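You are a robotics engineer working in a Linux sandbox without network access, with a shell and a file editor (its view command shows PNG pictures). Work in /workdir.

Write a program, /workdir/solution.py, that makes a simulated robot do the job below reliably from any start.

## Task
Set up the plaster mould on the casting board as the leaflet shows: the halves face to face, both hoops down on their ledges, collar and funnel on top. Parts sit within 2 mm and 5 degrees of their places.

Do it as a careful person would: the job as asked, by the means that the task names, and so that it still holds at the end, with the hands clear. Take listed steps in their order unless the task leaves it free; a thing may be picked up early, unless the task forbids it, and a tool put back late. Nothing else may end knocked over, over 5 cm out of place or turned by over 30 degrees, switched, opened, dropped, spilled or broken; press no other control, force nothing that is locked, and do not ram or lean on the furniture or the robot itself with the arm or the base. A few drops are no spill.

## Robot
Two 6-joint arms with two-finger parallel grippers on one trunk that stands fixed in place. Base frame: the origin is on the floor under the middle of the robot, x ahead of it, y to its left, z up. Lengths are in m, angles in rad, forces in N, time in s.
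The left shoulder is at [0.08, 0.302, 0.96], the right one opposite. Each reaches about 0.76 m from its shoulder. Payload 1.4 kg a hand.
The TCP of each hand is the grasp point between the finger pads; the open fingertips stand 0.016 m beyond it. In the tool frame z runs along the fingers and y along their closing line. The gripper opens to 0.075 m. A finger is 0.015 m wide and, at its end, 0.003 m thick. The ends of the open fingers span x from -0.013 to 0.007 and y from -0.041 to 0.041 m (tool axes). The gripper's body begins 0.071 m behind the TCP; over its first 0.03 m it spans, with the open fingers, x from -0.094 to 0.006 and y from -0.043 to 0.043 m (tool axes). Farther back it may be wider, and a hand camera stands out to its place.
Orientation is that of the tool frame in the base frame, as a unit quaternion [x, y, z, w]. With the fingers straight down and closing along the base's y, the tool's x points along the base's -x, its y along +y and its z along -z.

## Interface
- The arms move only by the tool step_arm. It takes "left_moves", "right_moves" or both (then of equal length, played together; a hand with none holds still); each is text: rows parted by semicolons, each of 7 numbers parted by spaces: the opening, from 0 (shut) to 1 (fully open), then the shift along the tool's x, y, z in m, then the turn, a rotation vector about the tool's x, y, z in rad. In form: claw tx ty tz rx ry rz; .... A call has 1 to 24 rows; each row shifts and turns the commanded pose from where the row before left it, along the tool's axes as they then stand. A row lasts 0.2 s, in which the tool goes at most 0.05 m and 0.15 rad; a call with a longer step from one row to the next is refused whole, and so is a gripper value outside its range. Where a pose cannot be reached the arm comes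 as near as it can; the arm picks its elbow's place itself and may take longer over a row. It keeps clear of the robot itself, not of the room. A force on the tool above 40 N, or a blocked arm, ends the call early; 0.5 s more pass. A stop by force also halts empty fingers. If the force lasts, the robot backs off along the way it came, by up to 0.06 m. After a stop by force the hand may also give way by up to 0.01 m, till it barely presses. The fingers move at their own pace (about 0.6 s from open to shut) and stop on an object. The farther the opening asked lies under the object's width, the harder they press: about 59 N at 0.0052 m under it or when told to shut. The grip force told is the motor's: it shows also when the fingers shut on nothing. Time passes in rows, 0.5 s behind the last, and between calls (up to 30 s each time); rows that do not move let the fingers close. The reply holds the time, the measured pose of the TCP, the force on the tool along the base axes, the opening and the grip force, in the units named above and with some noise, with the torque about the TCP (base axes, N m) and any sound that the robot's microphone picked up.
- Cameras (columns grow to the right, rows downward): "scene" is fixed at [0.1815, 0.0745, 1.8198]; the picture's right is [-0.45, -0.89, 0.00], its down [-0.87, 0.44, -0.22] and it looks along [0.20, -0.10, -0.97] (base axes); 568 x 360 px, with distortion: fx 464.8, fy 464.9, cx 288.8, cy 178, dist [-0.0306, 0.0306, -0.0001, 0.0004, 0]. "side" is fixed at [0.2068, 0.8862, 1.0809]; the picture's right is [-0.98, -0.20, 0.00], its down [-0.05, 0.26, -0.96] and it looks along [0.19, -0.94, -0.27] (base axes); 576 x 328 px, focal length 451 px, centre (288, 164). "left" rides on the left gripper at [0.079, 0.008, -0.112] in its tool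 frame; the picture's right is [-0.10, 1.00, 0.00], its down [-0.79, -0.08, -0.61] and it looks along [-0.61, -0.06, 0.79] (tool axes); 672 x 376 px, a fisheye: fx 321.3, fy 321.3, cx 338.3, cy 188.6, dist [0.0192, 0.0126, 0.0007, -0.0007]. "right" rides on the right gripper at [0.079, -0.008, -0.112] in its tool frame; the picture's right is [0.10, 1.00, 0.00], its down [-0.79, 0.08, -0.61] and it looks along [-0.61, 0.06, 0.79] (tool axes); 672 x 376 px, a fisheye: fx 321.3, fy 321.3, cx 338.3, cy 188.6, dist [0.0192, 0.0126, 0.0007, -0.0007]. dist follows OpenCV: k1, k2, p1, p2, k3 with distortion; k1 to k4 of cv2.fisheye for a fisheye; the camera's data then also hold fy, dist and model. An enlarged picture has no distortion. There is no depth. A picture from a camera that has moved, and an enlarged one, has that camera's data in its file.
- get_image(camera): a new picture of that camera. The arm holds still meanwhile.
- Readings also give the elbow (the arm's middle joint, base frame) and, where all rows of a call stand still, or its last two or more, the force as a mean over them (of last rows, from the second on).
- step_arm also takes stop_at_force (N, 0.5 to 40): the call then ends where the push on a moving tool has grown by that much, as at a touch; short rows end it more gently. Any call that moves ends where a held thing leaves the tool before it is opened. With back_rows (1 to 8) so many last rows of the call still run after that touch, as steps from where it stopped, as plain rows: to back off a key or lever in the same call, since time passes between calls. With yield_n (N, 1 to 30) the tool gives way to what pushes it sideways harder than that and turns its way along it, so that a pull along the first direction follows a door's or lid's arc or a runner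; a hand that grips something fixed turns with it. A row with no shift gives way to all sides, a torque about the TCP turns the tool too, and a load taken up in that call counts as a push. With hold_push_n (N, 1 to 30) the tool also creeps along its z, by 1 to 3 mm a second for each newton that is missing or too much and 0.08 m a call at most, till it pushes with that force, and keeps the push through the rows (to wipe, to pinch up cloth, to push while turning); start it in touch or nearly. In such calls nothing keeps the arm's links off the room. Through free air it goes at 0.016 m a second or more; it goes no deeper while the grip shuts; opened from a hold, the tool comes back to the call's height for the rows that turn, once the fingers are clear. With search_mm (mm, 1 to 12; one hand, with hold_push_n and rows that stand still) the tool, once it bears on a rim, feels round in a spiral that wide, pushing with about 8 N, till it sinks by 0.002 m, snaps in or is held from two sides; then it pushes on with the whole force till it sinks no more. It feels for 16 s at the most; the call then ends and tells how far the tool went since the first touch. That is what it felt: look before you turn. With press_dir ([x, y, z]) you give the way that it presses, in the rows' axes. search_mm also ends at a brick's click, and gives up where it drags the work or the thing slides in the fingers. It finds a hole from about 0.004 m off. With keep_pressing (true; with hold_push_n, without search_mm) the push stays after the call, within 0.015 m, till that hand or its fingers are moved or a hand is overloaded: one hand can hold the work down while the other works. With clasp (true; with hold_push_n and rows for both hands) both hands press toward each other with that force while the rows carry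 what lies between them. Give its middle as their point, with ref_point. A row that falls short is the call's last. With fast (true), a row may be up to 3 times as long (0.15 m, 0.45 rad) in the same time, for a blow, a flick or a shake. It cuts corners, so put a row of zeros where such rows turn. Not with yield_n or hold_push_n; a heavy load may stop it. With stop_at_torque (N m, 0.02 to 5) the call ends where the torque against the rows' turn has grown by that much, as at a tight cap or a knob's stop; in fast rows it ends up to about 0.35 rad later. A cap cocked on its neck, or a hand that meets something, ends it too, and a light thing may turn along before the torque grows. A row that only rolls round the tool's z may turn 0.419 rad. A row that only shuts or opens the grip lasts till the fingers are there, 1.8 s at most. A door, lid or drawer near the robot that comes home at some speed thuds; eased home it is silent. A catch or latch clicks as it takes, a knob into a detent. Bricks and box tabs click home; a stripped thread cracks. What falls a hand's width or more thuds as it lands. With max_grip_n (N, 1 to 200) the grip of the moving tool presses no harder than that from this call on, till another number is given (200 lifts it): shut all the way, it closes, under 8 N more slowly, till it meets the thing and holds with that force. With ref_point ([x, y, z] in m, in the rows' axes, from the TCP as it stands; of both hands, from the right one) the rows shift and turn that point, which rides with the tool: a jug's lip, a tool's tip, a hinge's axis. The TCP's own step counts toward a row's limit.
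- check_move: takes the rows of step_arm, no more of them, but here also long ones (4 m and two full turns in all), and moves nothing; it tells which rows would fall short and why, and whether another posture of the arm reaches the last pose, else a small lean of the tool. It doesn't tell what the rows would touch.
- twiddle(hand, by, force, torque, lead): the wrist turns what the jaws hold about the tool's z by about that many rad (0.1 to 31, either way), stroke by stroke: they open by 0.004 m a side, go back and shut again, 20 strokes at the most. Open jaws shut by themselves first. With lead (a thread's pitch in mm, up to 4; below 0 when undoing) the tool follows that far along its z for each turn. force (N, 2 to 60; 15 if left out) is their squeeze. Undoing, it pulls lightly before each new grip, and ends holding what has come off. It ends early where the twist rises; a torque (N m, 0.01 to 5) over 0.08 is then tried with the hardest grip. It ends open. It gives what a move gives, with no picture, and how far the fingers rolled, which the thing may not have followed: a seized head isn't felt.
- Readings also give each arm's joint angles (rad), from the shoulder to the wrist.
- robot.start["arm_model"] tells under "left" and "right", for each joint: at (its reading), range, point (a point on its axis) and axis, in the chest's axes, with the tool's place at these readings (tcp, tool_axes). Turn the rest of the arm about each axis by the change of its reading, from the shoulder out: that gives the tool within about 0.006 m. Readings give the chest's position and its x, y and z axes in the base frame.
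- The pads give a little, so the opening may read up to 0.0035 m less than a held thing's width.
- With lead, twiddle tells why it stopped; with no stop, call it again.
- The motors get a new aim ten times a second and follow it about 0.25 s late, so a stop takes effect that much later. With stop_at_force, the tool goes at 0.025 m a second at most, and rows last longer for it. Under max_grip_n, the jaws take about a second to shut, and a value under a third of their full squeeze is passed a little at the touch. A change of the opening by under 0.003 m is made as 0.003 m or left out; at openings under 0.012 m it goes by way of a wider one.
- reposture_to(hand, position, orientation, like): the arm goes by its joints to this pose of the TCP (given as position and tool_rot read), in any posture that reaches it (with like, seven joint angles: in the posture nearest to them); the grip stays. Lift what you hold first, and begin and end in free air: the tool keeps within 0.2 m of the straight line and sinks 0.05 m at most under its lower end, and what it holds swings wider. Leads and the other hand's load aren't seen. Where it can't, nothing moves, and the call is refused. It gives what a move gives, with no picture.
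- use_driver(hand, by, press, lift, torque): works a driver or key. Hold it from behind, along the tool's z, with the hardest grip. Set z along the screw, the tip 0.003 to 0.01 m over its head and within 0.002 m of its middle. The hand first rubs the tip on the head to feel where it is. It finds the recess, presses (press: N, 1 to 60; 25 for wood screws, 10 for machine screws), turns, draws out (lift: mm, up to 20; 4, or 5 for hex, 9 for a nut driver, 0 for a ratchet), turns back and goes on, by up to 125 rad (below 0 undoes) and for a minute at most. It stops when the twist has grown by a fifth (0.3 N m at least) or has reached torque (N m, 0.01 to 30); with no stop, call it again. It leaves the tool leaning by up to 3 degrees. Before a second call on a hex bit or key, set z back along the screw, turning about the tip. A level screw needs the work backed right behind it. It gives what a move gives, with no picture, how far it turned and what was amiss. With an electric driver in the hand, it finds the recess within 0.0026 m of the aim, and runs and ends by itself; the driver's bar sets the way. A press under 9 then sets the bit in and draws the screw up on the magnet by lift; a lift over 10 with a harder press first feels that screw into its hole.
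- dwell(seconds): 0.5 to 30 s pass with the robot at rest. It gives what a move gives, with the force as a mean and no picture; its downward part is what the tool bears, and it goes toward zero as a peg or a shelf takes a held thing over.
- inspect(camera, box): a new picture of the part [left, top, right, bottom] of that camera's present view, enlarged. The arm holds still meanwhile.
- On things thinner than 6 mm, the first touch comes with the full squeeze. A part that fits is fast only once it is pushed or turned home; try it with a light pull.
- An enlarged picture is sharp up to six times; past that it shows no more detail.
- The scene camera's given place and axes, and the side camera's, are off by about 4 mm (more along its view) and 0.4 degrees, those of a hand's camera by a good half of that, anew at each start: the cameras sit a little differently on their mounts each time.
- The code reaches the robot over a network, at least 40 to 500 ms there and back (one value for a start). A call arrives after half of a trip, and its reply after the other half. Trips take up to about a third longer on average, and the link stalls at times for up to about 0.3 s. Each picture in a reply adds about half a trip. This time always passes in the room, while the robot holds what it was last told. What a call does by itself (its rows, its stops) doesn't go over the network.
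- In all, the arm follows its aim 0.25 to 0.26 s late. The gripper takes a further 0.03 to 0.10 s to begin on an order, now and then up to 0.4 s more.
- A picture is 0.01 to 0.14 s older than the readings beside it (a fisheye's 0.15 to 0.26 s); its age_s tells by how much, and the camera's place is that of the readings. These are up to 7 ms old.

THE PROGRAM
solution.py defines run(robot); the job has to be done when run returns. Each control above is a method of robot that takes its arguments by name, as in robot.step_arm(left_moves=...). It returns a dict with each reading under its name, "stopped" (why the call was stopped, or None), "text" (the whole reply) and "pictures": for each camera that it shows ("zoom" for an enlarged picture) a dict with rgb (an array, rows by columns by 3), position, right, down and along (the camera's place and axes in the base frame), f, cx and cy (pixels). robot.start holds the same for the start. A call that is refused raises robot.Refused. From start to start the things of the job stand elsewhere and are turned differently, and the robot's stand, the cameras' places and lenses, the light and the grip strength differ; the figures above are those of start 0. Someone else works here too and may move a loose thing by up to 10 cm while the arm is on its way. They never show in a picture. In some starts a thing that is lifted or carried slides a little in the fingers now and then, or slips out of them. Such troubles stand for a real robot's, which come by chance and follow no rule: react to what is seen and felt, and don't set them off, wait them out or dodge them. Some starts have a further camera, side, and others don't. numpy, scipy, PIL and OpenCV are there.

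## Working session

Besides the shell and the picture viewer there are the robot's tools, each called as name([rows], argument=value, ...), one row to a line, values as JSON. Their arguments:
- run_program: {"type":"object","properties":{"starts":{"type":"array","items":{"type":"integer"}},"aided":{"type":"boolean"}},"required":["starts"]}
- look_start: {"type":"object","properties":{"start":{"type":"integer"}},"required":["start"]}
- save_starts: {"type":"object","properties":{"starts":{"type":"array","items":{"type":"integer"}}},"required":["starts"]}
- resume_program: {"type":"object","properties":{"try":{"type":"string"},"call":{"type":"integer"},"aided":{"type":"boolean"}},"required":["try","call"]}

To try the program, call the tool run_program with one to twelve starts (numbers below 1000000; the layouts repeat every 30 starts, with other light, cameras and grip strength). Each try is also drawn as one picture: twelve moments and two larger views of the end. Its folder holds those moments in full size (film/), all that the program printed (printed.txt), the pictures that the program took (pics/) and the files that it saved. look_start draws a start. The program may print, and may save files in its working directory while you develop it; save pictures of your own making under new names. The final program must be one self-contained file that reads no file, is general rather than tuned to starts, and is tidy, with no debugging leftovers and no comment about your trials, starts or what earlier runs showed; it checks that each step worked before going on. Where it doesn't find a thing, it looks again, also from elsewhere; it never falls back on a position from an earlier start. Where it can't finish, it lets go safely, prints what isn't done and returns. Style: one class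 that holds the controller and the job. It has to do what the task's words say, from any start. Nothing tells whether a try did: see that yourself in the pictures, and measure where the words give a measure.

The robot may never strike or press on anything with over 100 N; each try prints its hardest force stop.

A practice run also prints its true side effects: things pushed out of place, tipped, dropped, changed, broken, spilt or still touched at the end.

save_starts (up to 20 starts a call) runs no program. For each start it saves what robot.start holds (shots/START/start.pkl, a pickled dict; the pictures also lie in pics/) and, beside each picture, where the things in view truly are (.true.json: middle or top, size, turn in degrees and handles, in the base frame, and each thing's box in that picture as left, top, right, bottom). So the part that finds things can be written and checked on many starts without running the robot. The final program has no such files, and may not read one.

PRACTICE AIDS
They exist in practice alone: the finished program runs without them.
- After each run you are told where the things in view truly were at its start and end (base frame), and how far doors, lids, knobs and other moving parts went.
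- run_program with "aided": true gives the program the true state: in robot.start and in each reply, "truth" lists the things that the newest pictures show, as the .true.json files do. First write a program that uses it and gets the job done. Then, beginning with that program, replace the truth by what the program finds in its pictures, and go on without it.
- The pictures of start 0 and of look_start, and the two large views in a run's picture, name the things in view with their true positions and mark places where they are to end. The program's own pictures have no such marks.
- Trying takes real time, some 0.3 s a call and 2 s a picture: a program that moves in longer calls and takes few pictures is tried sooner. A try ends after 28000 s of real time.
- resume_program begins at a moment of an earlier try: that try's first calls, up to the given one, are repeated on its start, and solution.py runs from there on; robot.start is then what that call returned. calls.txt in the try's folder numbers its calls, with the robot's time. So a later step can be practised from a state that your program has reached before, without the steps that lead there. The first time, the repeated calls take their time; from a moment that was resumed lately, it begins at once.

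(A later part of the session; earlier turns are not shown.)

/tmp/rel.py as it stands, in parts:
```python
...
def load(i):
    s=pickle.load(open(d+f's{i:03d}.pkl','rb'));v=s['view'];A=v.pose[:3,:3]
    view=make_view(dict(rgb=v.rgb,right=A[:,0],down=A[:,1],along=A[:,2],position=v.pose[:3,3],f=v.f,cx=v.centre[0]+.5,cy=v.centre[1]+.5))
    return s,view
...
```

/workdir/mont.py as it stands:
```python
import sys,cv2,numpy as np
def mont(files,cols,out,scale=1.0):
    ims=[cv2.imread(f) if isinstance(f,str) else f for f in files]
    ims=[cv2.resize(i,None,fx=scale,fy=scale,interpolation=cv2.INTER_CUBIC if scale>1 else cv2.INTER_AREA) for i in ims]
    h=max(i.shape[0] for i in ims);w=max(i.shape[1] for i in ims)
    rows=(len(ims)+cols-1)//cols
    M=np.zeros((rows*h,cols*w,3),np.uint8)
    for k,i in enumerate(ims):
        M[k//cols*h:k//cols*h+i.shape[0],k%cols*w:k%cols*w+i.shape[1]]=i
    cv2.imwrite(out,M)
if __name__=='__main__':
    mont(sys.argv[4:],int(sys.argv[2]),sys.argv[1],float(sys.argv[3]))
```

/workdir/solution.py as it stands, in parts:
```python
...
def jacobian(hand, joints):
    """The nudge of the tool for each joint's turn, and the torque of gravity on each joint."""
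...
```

View /workdir/runs/015_start14/film.png

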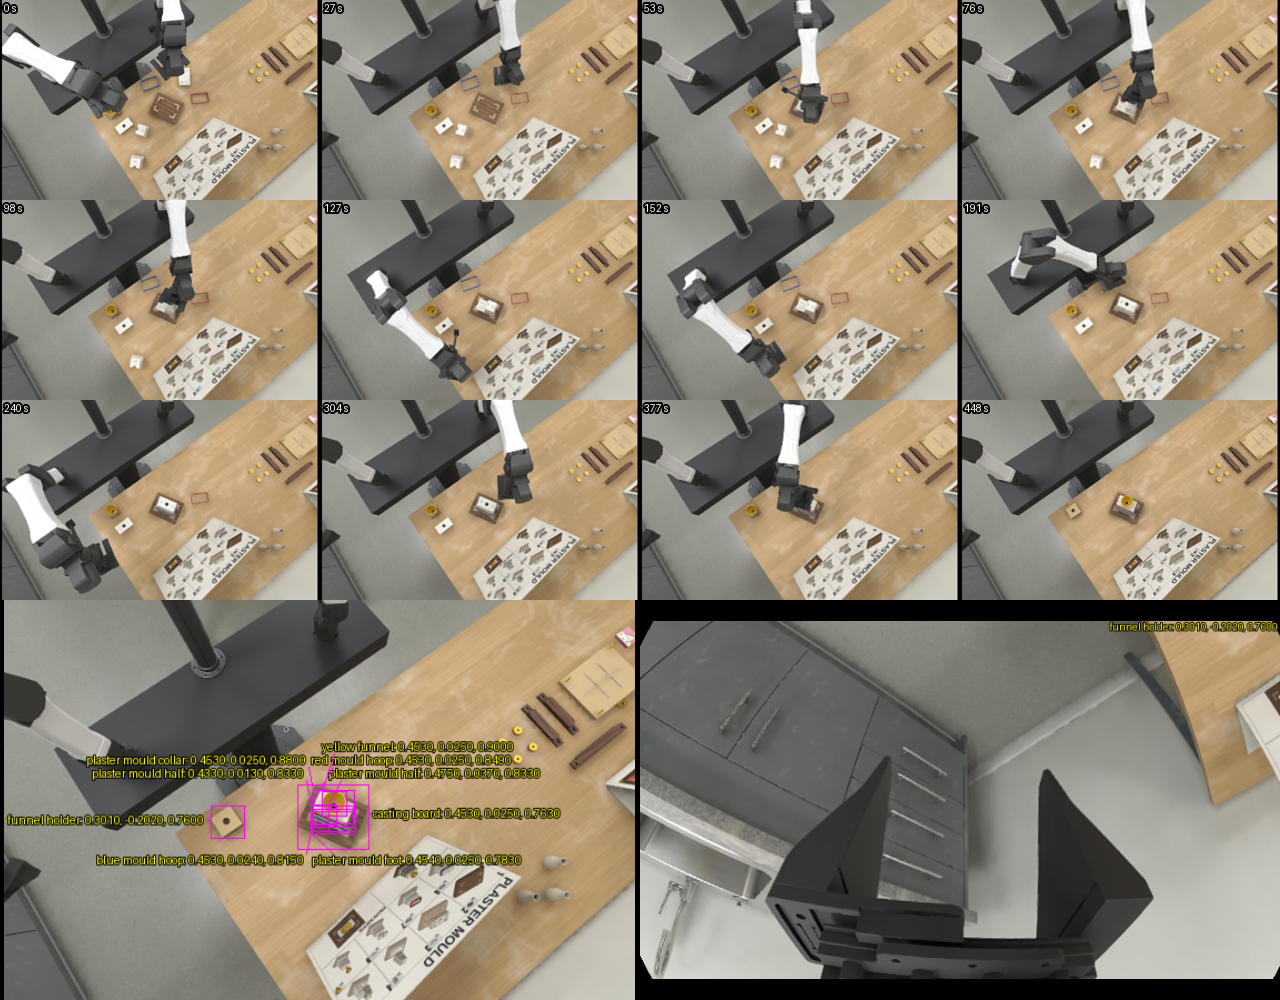

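```bash
cd /workdir && grep -v "look#" runs/015_start14/printed.txt | cut -c1-170 | head -120; ls runs/015_start14 | grep -v -E "^[os][0-9]"
```

```text
[   9.6] SURVEY 8 easel (array([ 0.66, -0.02]), -85) clutter [[0.95, -0.01], [0.92, 0.28]]
[   9.6]     board 0.454 0.022 29; holder 0.302 -0.208 -2; foot 0.376 0.203 143; half 0.577 -0.252 135; half 0.476 -0.144 36; blue 0.294 0.034 73; red 0.517 0.196 59; col
[   9.6] PLAN foot left cost 0.9 lean 12 width 58 grip [ 1.66 -0.   21.83] spot None 0.2s
[  23.9]   settle 0.9 -> 0.9 in 0 [ 0.2   0.75 -0.46  0.37  0.15  0.2 ]
[  25.8]   settle 0.6 -> 0.6 in 0 [ 0.14 -0.55 -0.11 -0.13 -0.06 -0.15]
[  30.9]   lower 24->0 (-0.1 0.2 -0.4) (0.0 0.2 0.3) (-0.1 0.3 0.9) (-0.2 0.1 -0.6) [-0.05 -0.06 -0.02] j3 2.06
[  30.9]   settle 0.4 -> 0.4 in 0 [-0.19 -0.17 -0.63 -0.05 -0.09 -0.09]
[  35.8]  picked width 57.6 force 31.9 in-hand off [-1.05 -0.09 -0.49  0.12 -0.42  0.08]
[  35.8]  PLACE foot 1
[  42.0]   settle 2.1 -> 1.7 in 1 [-0.34 -1.65 -0.38 -0.31 -0.11 -0.11]
[  46.8]   lower 32->10 (-0.6 0.9 -1.3) (0.4 -0.1 1.3) (-0.5 0.4 -0.7) (0.1 0.2 0.2) [-0.04 -0.09  0.04] j3 1.05
[  49.2]   lower 10->1 (1.2 -0.5 3.1) (-0.7 0.7 -0.5) [ 0.02 -0.07 -0.01] j3 1.06
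[  52.9]   released at [-0.2   0.68  1.28 -0.08 -0.09  0.02]
[  52.9]   identify foot 204/0.99 from first guess [ 0.16  0.47 -0.07  0.1  -0.12  0.  ]
[  52.9]  SEATED foot
[  52.9] PLAN half left cost 8.6 lean 36 width 42 grip [-3.05 20.7  72.47] spot None 0.6s
[  58.1]   settle 2.1 -> 2.1 in 0 [-1.13  0.57  4.04 -0.2  -0.04 -0.22]
[  60.0]   settle 1.0 -> 1.0 in 0 [-0.47  0.13 -2.14  0.02  0.26 -0.18]
[  65.2]   lower 24->0 (0.3 -0.7 1.2) (1.3 -0.9 1.1) (0.6 -1.3 2.1) (-0.6 0.7 -1.2) [0.34 0.31 0.02] j3 1.05
[  65.2]   settle 1.1 -> 1.1 in 0 [-0.07  0.91 -1.15  0.33  0.28  0.07]
[  70.4]  picked width 41.7 force 32.8 in-hand off [ 0.43  0.09 -1.45 -0.18  0.48 -0.03]
[  70.4]  PLACE half 1
[  75.7]   settle 2.5 -> 2.5 in 2 [-2.44  0.11  0.02  0.13  0.35 -0.14]
[  81.7]   lower 40->10 (2.1 -0.2 1.7) (2.2 -0.3 0.8) (0.6 0.2 0.4) (0.4 -0.1 0.5) (0.2 -0.8 1.2) [-0.24 -0.04  0.23] j3 1.65
[  84.0]   settle 1.4 -> 0.4 in 2 [ 0.12 -0.34 -0.13 -0.18  0.03  0.06]
[  87.1]   lower 10->1 (-1.6 2.0 -2.5) (-0.8 0.7 -1.3) [ 0.22  0.4  -0.12] j3 1.68
[  90.4]   settle 1.6 -> 1.4 in 3 [-0.57  1.12 -1.47  0.35  0.32 -0.19]
[  93.7]   settle 1.3 -> 1.1 in 3 [-0.49  0.72 -1.29  0.23  0.53  0.24]
[  97.0]   settle 1.0 -> 0.9 in 3 [-0.36  0.72 -0.7   0.43  0.33 -0.19]
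[ 100.4]   released at [-0.03 -0.8   1.7  -0.53 -0.09  0.19]
[ 100.4]   identify half 133/0.98 from first guess [-0.08 -1.13  0.06 -0.31 -0.2   0.44]
[ 100.4]  SEATED half
[ 100.4] PLAN half right cost 13.8 lean 24 width 46 grip [ 5.25 -0.   73.31] spot (array([ 0.33, -0.1 ]), 135) 0.9s
[ 115.5]   settle 3.4 -> 3.4 in 0 [-0.02  2.8   3.45 -1.04 -1.61  0.08]
[ 118.8]   settle 3.6 -> 1.3 in 1 [-0.37 -0.68 -2.39 -0.07 -0.41  0.09]
[ 123.8]   lower 24->0 (0.3 0.1 -0.3) (0.5 -0.1 0.4) (0.2 -0.2 1.3) (0.1 -0.1 0.8) [-0.11 -0.02  0.02] j3 1.08
[ 123.8]   settle 0.5 -> 0.5 in 0 [-0.46 -0.16  0.22 -0.13  0.05  0.05]
[ 128.8]  picked width 45.7 force 32.5 in-hand off [-0.24  0.28 -2.49  0.16 -0.17 -0.2 ]
[ 128.8]  SET DOWN half [0.525, -0.25] 180
[ 138.3]   lower 28->4 (-0.6 0.9 -2.2) (1.4 -0.4 1.4) (1.5 -0.4 0.4) (1.0 0.3 0.9) [ 0.05 -0.4   0.06] j3 1.60
[ 143.7] PLAN half right cost 1.0 lean 18 width 46 grip [-0.53 -0.   73.61] spot None 0.1s
[ 145.6]   settle 1.4 -> 1.4 in 0 [-1.31 -0.3  -0.84  0.25  0.44 -0.15]
[ 147.4]   settle 1.3 -> 1.3 in 0 [-1.24 -0.04  0.42  0.06  0.42  0.04]
[ 152.3]   lower 24->0 (-0.4 -0.1 0.6) (0.7 -0.1 2.6) (-0.4 -0.6 -0.8) (0.3 -0.2 -0.2) [-0.01 -0.18 -0.04] j3 1.43
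[ 152.3]   settle 0.5 -> 0.5 in 0 [ 0.13 -0.4  -0.3   0.03 -0.17 -0.06]
[ 157.1]  picked width 45.7 force 32.3 in-hand off [-0.36  0.34 -1.08 -0.26  0.06  0.1 ]
[ 157.1]  PLACE half 0
[ 163.1]   settle 4.9 -> 1.4 in 1 [-0.45  1.08  1.77  0.18  0.34 -0.02]
[ 169.4]   lower 40->10 (-0.5 -1.4 -2.6) (1.2 2.2 2.6) (-2.3 -1.7 -1.7) (1.8 1.4 1.4) (-0.5 -0.8 -1.0) [-0.16  0.2   0.06] j3 1.17
[ 172.2]   lower 10->1 (0.7 -0.3 0.2) (0.8 0.0 0.1) [ 0.1  -0.06  0.06] j3 1.17
[ 176.0]   released at [ 0.25 -0.21  1.3   0.07  0.1  -0.08]
[ 176.0]   identify half 125/0.98 from first guess [ 0.09 -0.22  0.28 -0.1   0.25 -0.03]
[ 176.0]  SEATED half
[ 176.0] PLAN blue right cost 1.3 lean 18 width 59 grip [-2.47  0.   20.61] spot None 0.5s
[ 180.4]   settle 1.6 -> 1.6 in 0 [ 1.09 -1.01  0.67  0.34  0.37 -0.22]
[ 182.4]   settle 1.0 -> 1.0 in 0 [-0.89  0.25  0.79 -0.06  0.23  0.1 ]
[ 187.5]   lower 24->0 (0.4 0.6 0.9) (-0.8 -0.1 0.6) (0.2 -0.7 -0.1) (0.5 0.7 0.2) [ 0.17 -0.23 -0.03] j3 1.82
[ 188.7]   settle 1.3 -> 0.6 in 1 [-0.26 -0.47  0.3  -0.08 -0.04 -0.03]
[ 193.1]  picked width 58.1 force 32.0 in-hand off [ 0.58  0.06 -0.09  0.03 -0.    0.06]
[ 193.1]  PLACE blue 1
[ 199.8]   settle 3.1 -> 0.4 in 1 [ 0.34  0.05 -0.38  0.14 -0.28 -0.15]
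[ 207.8]   lower 78->38 (0.1 0.5 3.0) (-0.6 -0.6 -0.9) (0.2 0.2 0.2) (-0.4 0.1 -0.8) (-0.4 -1.0 -2.4) (-0.1 0.0 0.6) [-0.02  0.02  0.06] j3 0.98
[ 215.4]   lower 38->1 (-0.2 -0.4 -0.2) (0.1 0.1 1.5) (0.1 -0.2 1.3) (0.4 -0.5 1.6) (0.4 -0.3 1.8) (0.2 -0.1 0.6) [-0.03 -0.02  0.04] j3 1.09
[ 219.9]   released at [-0.47 -0.1   0.44  0.01 -0.16 -0.1 ]
[ 219.9]   identify blue 144/0.96 from first guess [-0.38 -0.14  0.21  0.23 -0.33 -0.12]
[ 219.9]  SEATED blue
Trouble: no arm can bring the red to its seat.
[ 219.9]   ^^^ widths [0.0636, 0.075] tool [[0.219, 0.512, 1.069], [0.452, 0.02, 0.905]]
Trouble: no arm can bring the red to its seat.
[ 224.8]   ^^^ widths [0.0636, 0.075] tool [[0.219, 0.512, 1.069], [0.45, 0.02, 0.95]]
Trouble: no arm can bring the red to its seat.
[ 228.0]   ^^^ widths [0.0636, 0.075] tool [[0.219, 0.512, 1.069], [0.45, 0.02, 0.953]]
Trouble: no arm can bring the red to its seat.
[ 231.2]   ^^^ widths [0.0636, 0.075] tool [[0.219, 0.512, 1.069], [0.45, 0.02, 0.955]]
[ 234.7] PLAN red left cost 15.9 lean -0 width 53 grip [29.  0. 21.] spot (array([0.33, 0.15]), 45) 1.7s
[ 250.2]   settle 5.2 -> 1.9 in 1 [ 0.88  1.63 -0.05  0.04 -0.09  0.12]
[ 251.8]   settle 1.2 -> 1.2 in 0 [-1.17 -0.21  0.5   0.1  -0.03 -0.01]
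[ 257.0]   lower 24->0 (-1.8 0.0 -1.1) (-0.6 -0.2 0.5) (0.2 -0.2 0.7) (0.9 -0.1 0.7) [-0.25 -0.14  0.17] j3 0.91
[ 257.0]   settle 1.0 -> 1.0 in 0 [ 0.84 -0.4   0.91 -0.26 -0.18  0.13]
[ 262.0]  picked width 52.2 force 32.1 in-hand off [ 0.19 -0.45 -3.25  0.36  0.1  -0.51]
[ 262.0]  SET DOWN red [0.475, 0.2] 90
[ 271.6]   lower 28->4 (1.3 -0.9 -0.5) (-0.5 0.4 1.3) (-0.8 0.9 -1.2) (1.1 -0.6 0.9) [-0.33 -0.24  0.09] j3 1.55
[ 276.5] PLAN red left cost 1.4 lean 18 width 53 grip [ 2.47 -0.   20.61] spot None 0.4s
[ 286.5]   settle 4.2 -> 4.2 in 0 [-3.43  1.35 -4.42  0.49  0.95  0.2 ]
[ 288.6]   settle 2.1 -> 2.1 in 0 [ 2.01 -0.28  1.19  0.18 -0.18 -0.06]
[ 293.6]   lower 24->0 (1.4 -0.2 1.1) (-0.7 0.2 -0.8) (0.9 -0.6 0.5) (0.2 -0.0 0.7) [ 0.05 -0.05  0.3 ] j3 1.53
[ 293.6]   settle 0.5 -> 0.5 in 0 [ 0.19 -0.14  0.84  0.07 -0.07  0.31]
[ 298.5]  picked width 52.2 force 30.5 in-hand off [-0.63 -0.13 -1.26 -0.05 -0.21 -0.21]
[ 298.5]  PLACE red 0
[ 308.8]   settle 1.3 -> 1.3 in 0 [-0.96  0.32 -1.75  0.13  0.33  0.03]
[ 311.8]   lower 46->32 (0.4 0.4 0.2) (0.0 0.0 0.5) [-0.15 -0.2  -0.03] j3 0.89
[ 318.3]   lower 32->1 (0.1 -0.2 -0.1) (-0.2 -0.4 -1.3) (-0.2 -0.4 2.2) (-0.3 -0.3 0.6) (-0.6 -0.0 -3.0) [-0.04  0.02 -0.01] j3 1.00
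[ 321.0]   settle 1.6 -> 0.5 in 2 [-0.1  -0.29  0.59 -0.55  0.02 -0.04]
[ 324.8]   released at [-0.36 -0.22  0.97 -0.48  0.73 -0.  ]
[ 324.8]   identify red 132/0.96 from first guess [ 0.01  0.02  0.11  0.33  0.69 -0.15]
[ 324.8]  SEATED red
[ 324.8] PLAN collar left cost 3.5 lean 36 width 46 grip [14.7  -0.   20.47] spot None 0.5s
[ 333.0]   settle 1.3 -> 1.3 in 0 [ 0.37 -1.18 -0.49 -0.25  0.42  0.03]
[ 334.8]   settle 1.2 -> 1.2 in 0 [-0.82 -0.24 -2.04 -0.08  0.21 -0.15]
[ 340.2]   lower 24->0 (0.3 -1.0 1.3) (-0.2 -0.1 0.8) (-1.4 1.4 -4.1) (-0.8 0.5 -0.7) [ 0.15  0.15 -0.03] j3 0.82
[ 340.2]   settle 1.0 -> 1.0 in 0 [-0.95  0.27 -0.71  0.13  0.19 -0.06]
[ 345.0]  picked width 45.6 force 33.0 in-hand off [-1.14 -0.02 -0.7   0.   -0.35 -0.19]
[ 345.0]  PLACE collar 0
[ 352.4]   identify collar 21/0.88 from first guess [-1.4  -0.05 -0.5  -0.03  0.13 -0.26]
[ 352.4]   settle 1.6 -> 1.6 in 0 [ 0.36 -1.24  1.96  0.05 -0.37  0.58]
[ 357.2]   lower 30->10 (0.3 -0.7 0.4) (-1.1 1.5 -1.9) (0.1 0.5 0.3) [ 0.08  0.03 -0.06] j3 1.18
[ 359.9]   lower 10->1 (0.0 0.4 -0.5) (-1.1 0.3 -2.8) [ 0.15  0.36 -0.01] j3 1.20
[ 363.3]   settle 1.4 -> 1.1 in 3 [-0.35  0.21 -2.42  0.07  0.23  0.02]
[ 366.6]   settle 1.2 -> 1.2 in 3 [-0.69  0.34 -2.41  0.14  0.25  0.  ]
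[ 369.9]   settle 1.2 -> 1.0 in 3 [-0.53  0.2  -2.1   0.08  0.19  0.01]
Trouble: the collar caught on its way down.
[ 369.9]   ^^^ widths [0.0456, 0.075] tool [[0.44, 0.014, 0.894], [0.23, -0.511, 1.07]]
[ 372.3]  PLACE collar 0
[ 373.7]   settle 1.2 -> 1.2 in 0 [-0.48  0.54 -2.49  0.31  0.05  0.02]
[ 378.0]   lower 30->10 (-1.0 0.4 -0.6) (0.5 -0.5 -0.3) (-0.4 -0.1 1.5) [0.1  0.16 0.06] j3 1.19
[ 380.6]   lower 10->1 (0.3 -0.0 -0.3) (-0.6 0.5 -2.6) [0.24 0.36 0.07] j3 1.21
[ 384.0]   settle 1.3 -> 1.1 in 3 [-0.7   0.3  -1.95  0.07  0.26  0.23]
[ 387.3]   settle 1.2 -> 0.8 in 3 [-0.5  -0.29 -1.35 -0.05  0.16  0.  ]
[ 390.6]   settle 1.0 -> 1.0 in 3 [-0.77 -0.24 -1.5  -0.04  0.19 -0.03]
[ 393.8]   released at [-0.79  0.17  2.5   0.06  0.18  0.03]
calls.txt
film
film.png
lags.pkl
pics
printed.txt
solution.py
```

```bash
cd /workdir && export OMP_NUM_THREADS=1 && cat > t_lag.py <<'EOF'
import sys,pickle,numpy as np
from solution import *
np.set_printoptions(suppress=True,precision=1,linewidth=200)
R=[]
for d in sys.argv[1:]:
    lags=pickle.load(open(d+'/lags.pkl','rb'));last={}
    for l in lags:
        want=l['path'][-1]-l['start'];got=l['now']-l['start'];h=l['hand']
        prev=last.get(h,np.zeros(6));way=np.sign(want)*(np.abs(want)>.5e-3)
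        if len(l['path'])<=5 and l['free']:
            tq=jacobian(h,l['start'])[1]
            for j in range(6): R.append((j,want[j]*1e3,got[j]*1e3,prev[j],way[j],l['start'][2],abs(tq[j]),bool(l['held'])))
        if len(l['path'])>5:
            way=np.sign(l['path'][-1]-l['path'][-3])
        last[h]=np.where(way!=0,way,prev)
R=np.array(R)
for j in range(6):
    r=R[R[:,0]==j]
    print('joint',j+1,'idle n',(r[:,4]==0).sum(),'drift',r[r[:,4]==0,2].std().round(1))
    for name,m in (('same',r[:,3]*r[:,4]>0),('rev ',r[:,3]*r[:,4]<0)):
        out=[]
        for lo,hi in ((.5,2),(2,5),(5,12),(12,60)):
            for sg in (1,-1):
                k=m&(np.abs(r[:,1])>lo)&(np.abs(r[:,1])<=hi)&(r[:,4]==sg);e=(r[k,2]-r[k,1])*r[k,4]
                out.append(f"{'+-'[sg<0]}{lo}-{hi}: "+(f'n{k.sum()} {e.mean():.1f}±{e.std():.1f}' if k.sum()>1 else '..'))
        print('   ',name,' | '.join(out))
EOF
python3 t_lag.py runs/015_start14
```

```text
joint 1 idle n 44 drift 0.1
    same +0.5-2: n18 0.4±0.9 | -0.5-2: n9 0.1±0.8 | +2-5: n4 -0.9±1.9 | -2-5: n3 -0.3±0.9 | +5-12: .. | -5-12: .. | +12-60: .. | -12-60: ..
    rev  +0.5-2: n8 -0.2±0.6 | -0.5-2: n9 -0.4±0.7 | +2-5: n4 -2.4±0.8 | -2-5: n2 -0.7±2.5 | +5-12: .. | -5-12: .. | +12-60: .. | -12-60: ..
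joint 2 idle n 6 drift 1.5
    same +0.5-2: n2 11.1±10.7 | -0.5-2: .. | +2-5: n10 0.5±2.6 | -2-5: n3 4.0±6.1 | +5-12: n32 0.2±3.0 | -5-12: n2 3.1±3.4 | +12-60: n17 1.7±2.7 | -12-60: ..
    rev  +0.5-2: n2 3.4±3.6 | -0.5-2: n4 0.7±1.1 | +2-5: n5 -0.7±2.0 | -2-5: .. | +5-12: n5 -2.1±2.9 | -5-12: n4 -5.4±3.2 | +12-60: n4 -3.3±2.4 | -12-60: n3 1.6±1.7
joint 3 idle n 10 drift 2.7
    same +0.5-2: n3 0.9±2.8 | -0.5-2: .. | +2-5: n6 -0.3±2.5 | -2-5: .. | +5-12: n22 -0.4±4.4 | -5-12: .. | +12-60: n36 -0.2±7.1 | -12-60: ..
    rev  +0.5-2: .. | -0.5-2: n2 3.6±5.1 | +2-5: .. | -2-5: .. | +5-12: n2 6.8±2.6 | -5-12: .. | +12-60: n6 1.4±9.7 | -12-60: ..
joint 4 idle n 2 drift 1.6
    same +0.5-2: .. | -0.5-2: .. | +2-5: .. | -2-5: n3 1.6±6.0 | +5-12: .. | -5-12: n4 1.0±4.1 | +12-60: .. | -12-60: n66 -0.5±5.7
    rev  +0.5-2: .. | -0.5-2: .. | +2-5: .. | -2-5: .. | +5-12: n5 2.1±3.0 | -5-12: n3 -0.9±1.5 | +12-60: .. | -12-60: n3 -1.5±6.5
joint 5 idle n 24 drift 1.1
    same +0.5-2: n11 0.4±1.7 | -0.5-2: n12 1.0±1.6 | +2-5: n4 -0.1±0.4 | -2-5: n7 -0.8±1.5 | +5-12: n5 -2.4±3.4 | -5-12: n6 -3.6±3.1 | +12-60: n2 -2.1±1.2 | -12-60: ..
    rev  +0.5-2: n8 2.5±2.2 | -0.5-2: n6 1.1±1.5 | +2-5: n5 -0.2±2.3 | -2-5: n7 0.5±2.0 | +5-12: n3 -2.1±1.0 | -5-12: n3 -1.5±2.1 | +12-60: .. | -12-60: ..
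joint 6 idle n 36 drift 0.6
    same +0.5-2: n14 0.5±1.4 | -0.5-2: n7 0.2±1.5 | +2-5: n5 0.1±2.6 | -2-5: .. | +5-12: .. | -5-12: n2 -3.1±2.0 | +12-60: .. | -12-60: ..
    rev  +0.5-2: n8 1.5±1.4 | -0.5-2: n10 1.8±1.8 | +2-5: n10 -0.1±1.0 | -2-5: n7 0.5±2.6 | +5-12: .. | -5-12: .. | +12-60: .. | -12-60: ..
```

```bash
cd /workdir && awk '/PLAN collar/,/PLAN funnel/' runs/015_start14/printed.txt | grep -E "look#|identify|released" | cut -c1-230; python3 mont.py /tmp/a.png 3 0.8 runs/015_start14/o069.jpg runs/015_start14/o071.jpg runs/015_start14/o074.jpg runs/015_start14/o080.jpg runs/015_start14/o081i.jpg runs/015_start14/o089.jpg
```

```text
[ 333.0]   look#67 1.1s tool [-0.09  0.19 -0.14  0.05  0.    0.  ] doubt 1.2 collar:198/0.99 funnel:50/0.94
[ 334.8]   look#68 0.9s tool [-0.03  0.06  0.22  0.   -0.02 -0.  ] doubt 1.2 collar:198/0.99 funnel:35/0.92
[ 340.2]   look#69 0.8s tool [ 0.16  0.14 -0.04  0.02 -0.04  0.01] doubt 1.2 collar:152/0.98 funnel:24/0.89
[ 345.0]   look#70 0.9s tool [-0.07  0.4  -0.76  0.1   0.04  0.01] doubt 1.3 collar*:56/0.95 funnel:36/0.82 slid [-0.24 -0.02  0.29  0.   -0.49 -0.19]
[ 352.4]   identify collar 21/0.88 from first guess [-1.4  -0.05 -0.5  -0.03  0.13 -0.26]
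[ 352.4]   look#71 1.6s tool [-0.33  0.16 -0.5   0.06  0.13 -0.01] doubt 0.6 board:122/0.96 half:95/0.97 blue:33/0.92 red:113/0.95 collar*:21/0.88 slid [-0.84  0.05  1.21  0.12 -0.15  0.22]
[ 357.2]   look#72 1.1s tool [ 0.12 -0.12  0.5  -0.05 -0.04 -0.01] doubt 0.5 board:122/0.98 half:73/0.95 blue:77/0.94 red:99/0.93 collar*:21/0.88 slid [-0.02  0.03  0.19  0.03  0.09 -0.04]
[ 359.9]   look#73 1.0s tool [-0.1  -0.04 -0.02 -0.01  0.04 -0.02] doubt 0.5 board:129/0.96 half:65/0.94 blue:95/0.94 red:99/0.87 collar*:20/0.83 slid [-0.06 -0.    0.02  0.02 -0.03 -0.  ]
[ 363.3]   look#74 0.8s tool [ 0.06 -0.09  0.12 -0.03 -0.   -0.  ] doubt 0.5 board:129/0.97 half:61/0.94 blue:96/0.96 red:98/0.90 collar*:23/0.81 slid [-0.05  0.01  0.09  0.    0.01 -0.01]
[ 366.6]   look#75 0.9s tool [-0.02  0.06 -0.05  0.01  0.03 -0.  ] doubt 0.5 board:129/0.96 half:61/0.95 blue:96/0.96 red:98/0.94 collar*:22/0.84 slid [ 0.07 -0.01 -0.09 -0.    0.01 -0.  ]
[ 373.7]   look#76 0.9s tool [ 0.11  0.04 -0.1   0.01 -0.01  0.  ] doubt 0.6 board:118/0.98 half:92/0.97 red:128/0.96 collar*:18/0.86 slid [ 0.02 -0.    0.01  0.    0.03  0.  ]
[ 378.0]   look#77 0.9s tool [-0.    0.07  0.34 -0.01  0.   -0.01] doubt 0.5 board:121/0.98 half:72/0.95 blue:79/0.94 red:102/0.93 collar*:20/0.87 slid [ 0.    0.    0.02  0.    0.02 -0.01]
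[ 380.6]   look#78 0.9s tool [-0.02  0.02 -0.08 -0.    0.02 -0.  ] doubt 0.5 board:129/0.96 half:62/0.94 blue:96/0.95 red:97/0.94 collar*:21/0.83 slid [ 0.01 -0.   -0.04 -0.   -0.01 -0.  ]
[ 384.0]   look#79 0.9s tool [ 0.    0.03  0.03 -0.    0.01 -0.  ] doubt 0.5 board:129/0.96 half:60/0.95 blue:96/0.96 red:97/0.94 collar*:21/0.83 slid [-0.03  0.    0.03 -0.   -0.01 -0.  ]
[ 387.3]   look#80 0.9s tool [ 0.11  0.04  0.21 -0.02 -0.02  0.01] doubt 0.5 board:129/0.97 half:61/0.92 blue:96/0.96 red:97/0.93 collar*:22/0.80 slid [ 0.01 -0.   -0.02  0.   -0.01  0.  ]
[ 393.8]   released at [-0.79  0.17  2.5   0.06  0.18  0.03]
[ 393.8]   look#81 0.9s tool [-0.01  0.19 -0.11  0.03  0.02  0.02] doubt 0.6 board:58/0.95 half:33/0.92 red:93/0.95 collar:58/0.93
[ 393.8]   identify collar 58/0.95 from first guess [-0.65  0.21  0.45 -0.12  0.92 -0.02]
```

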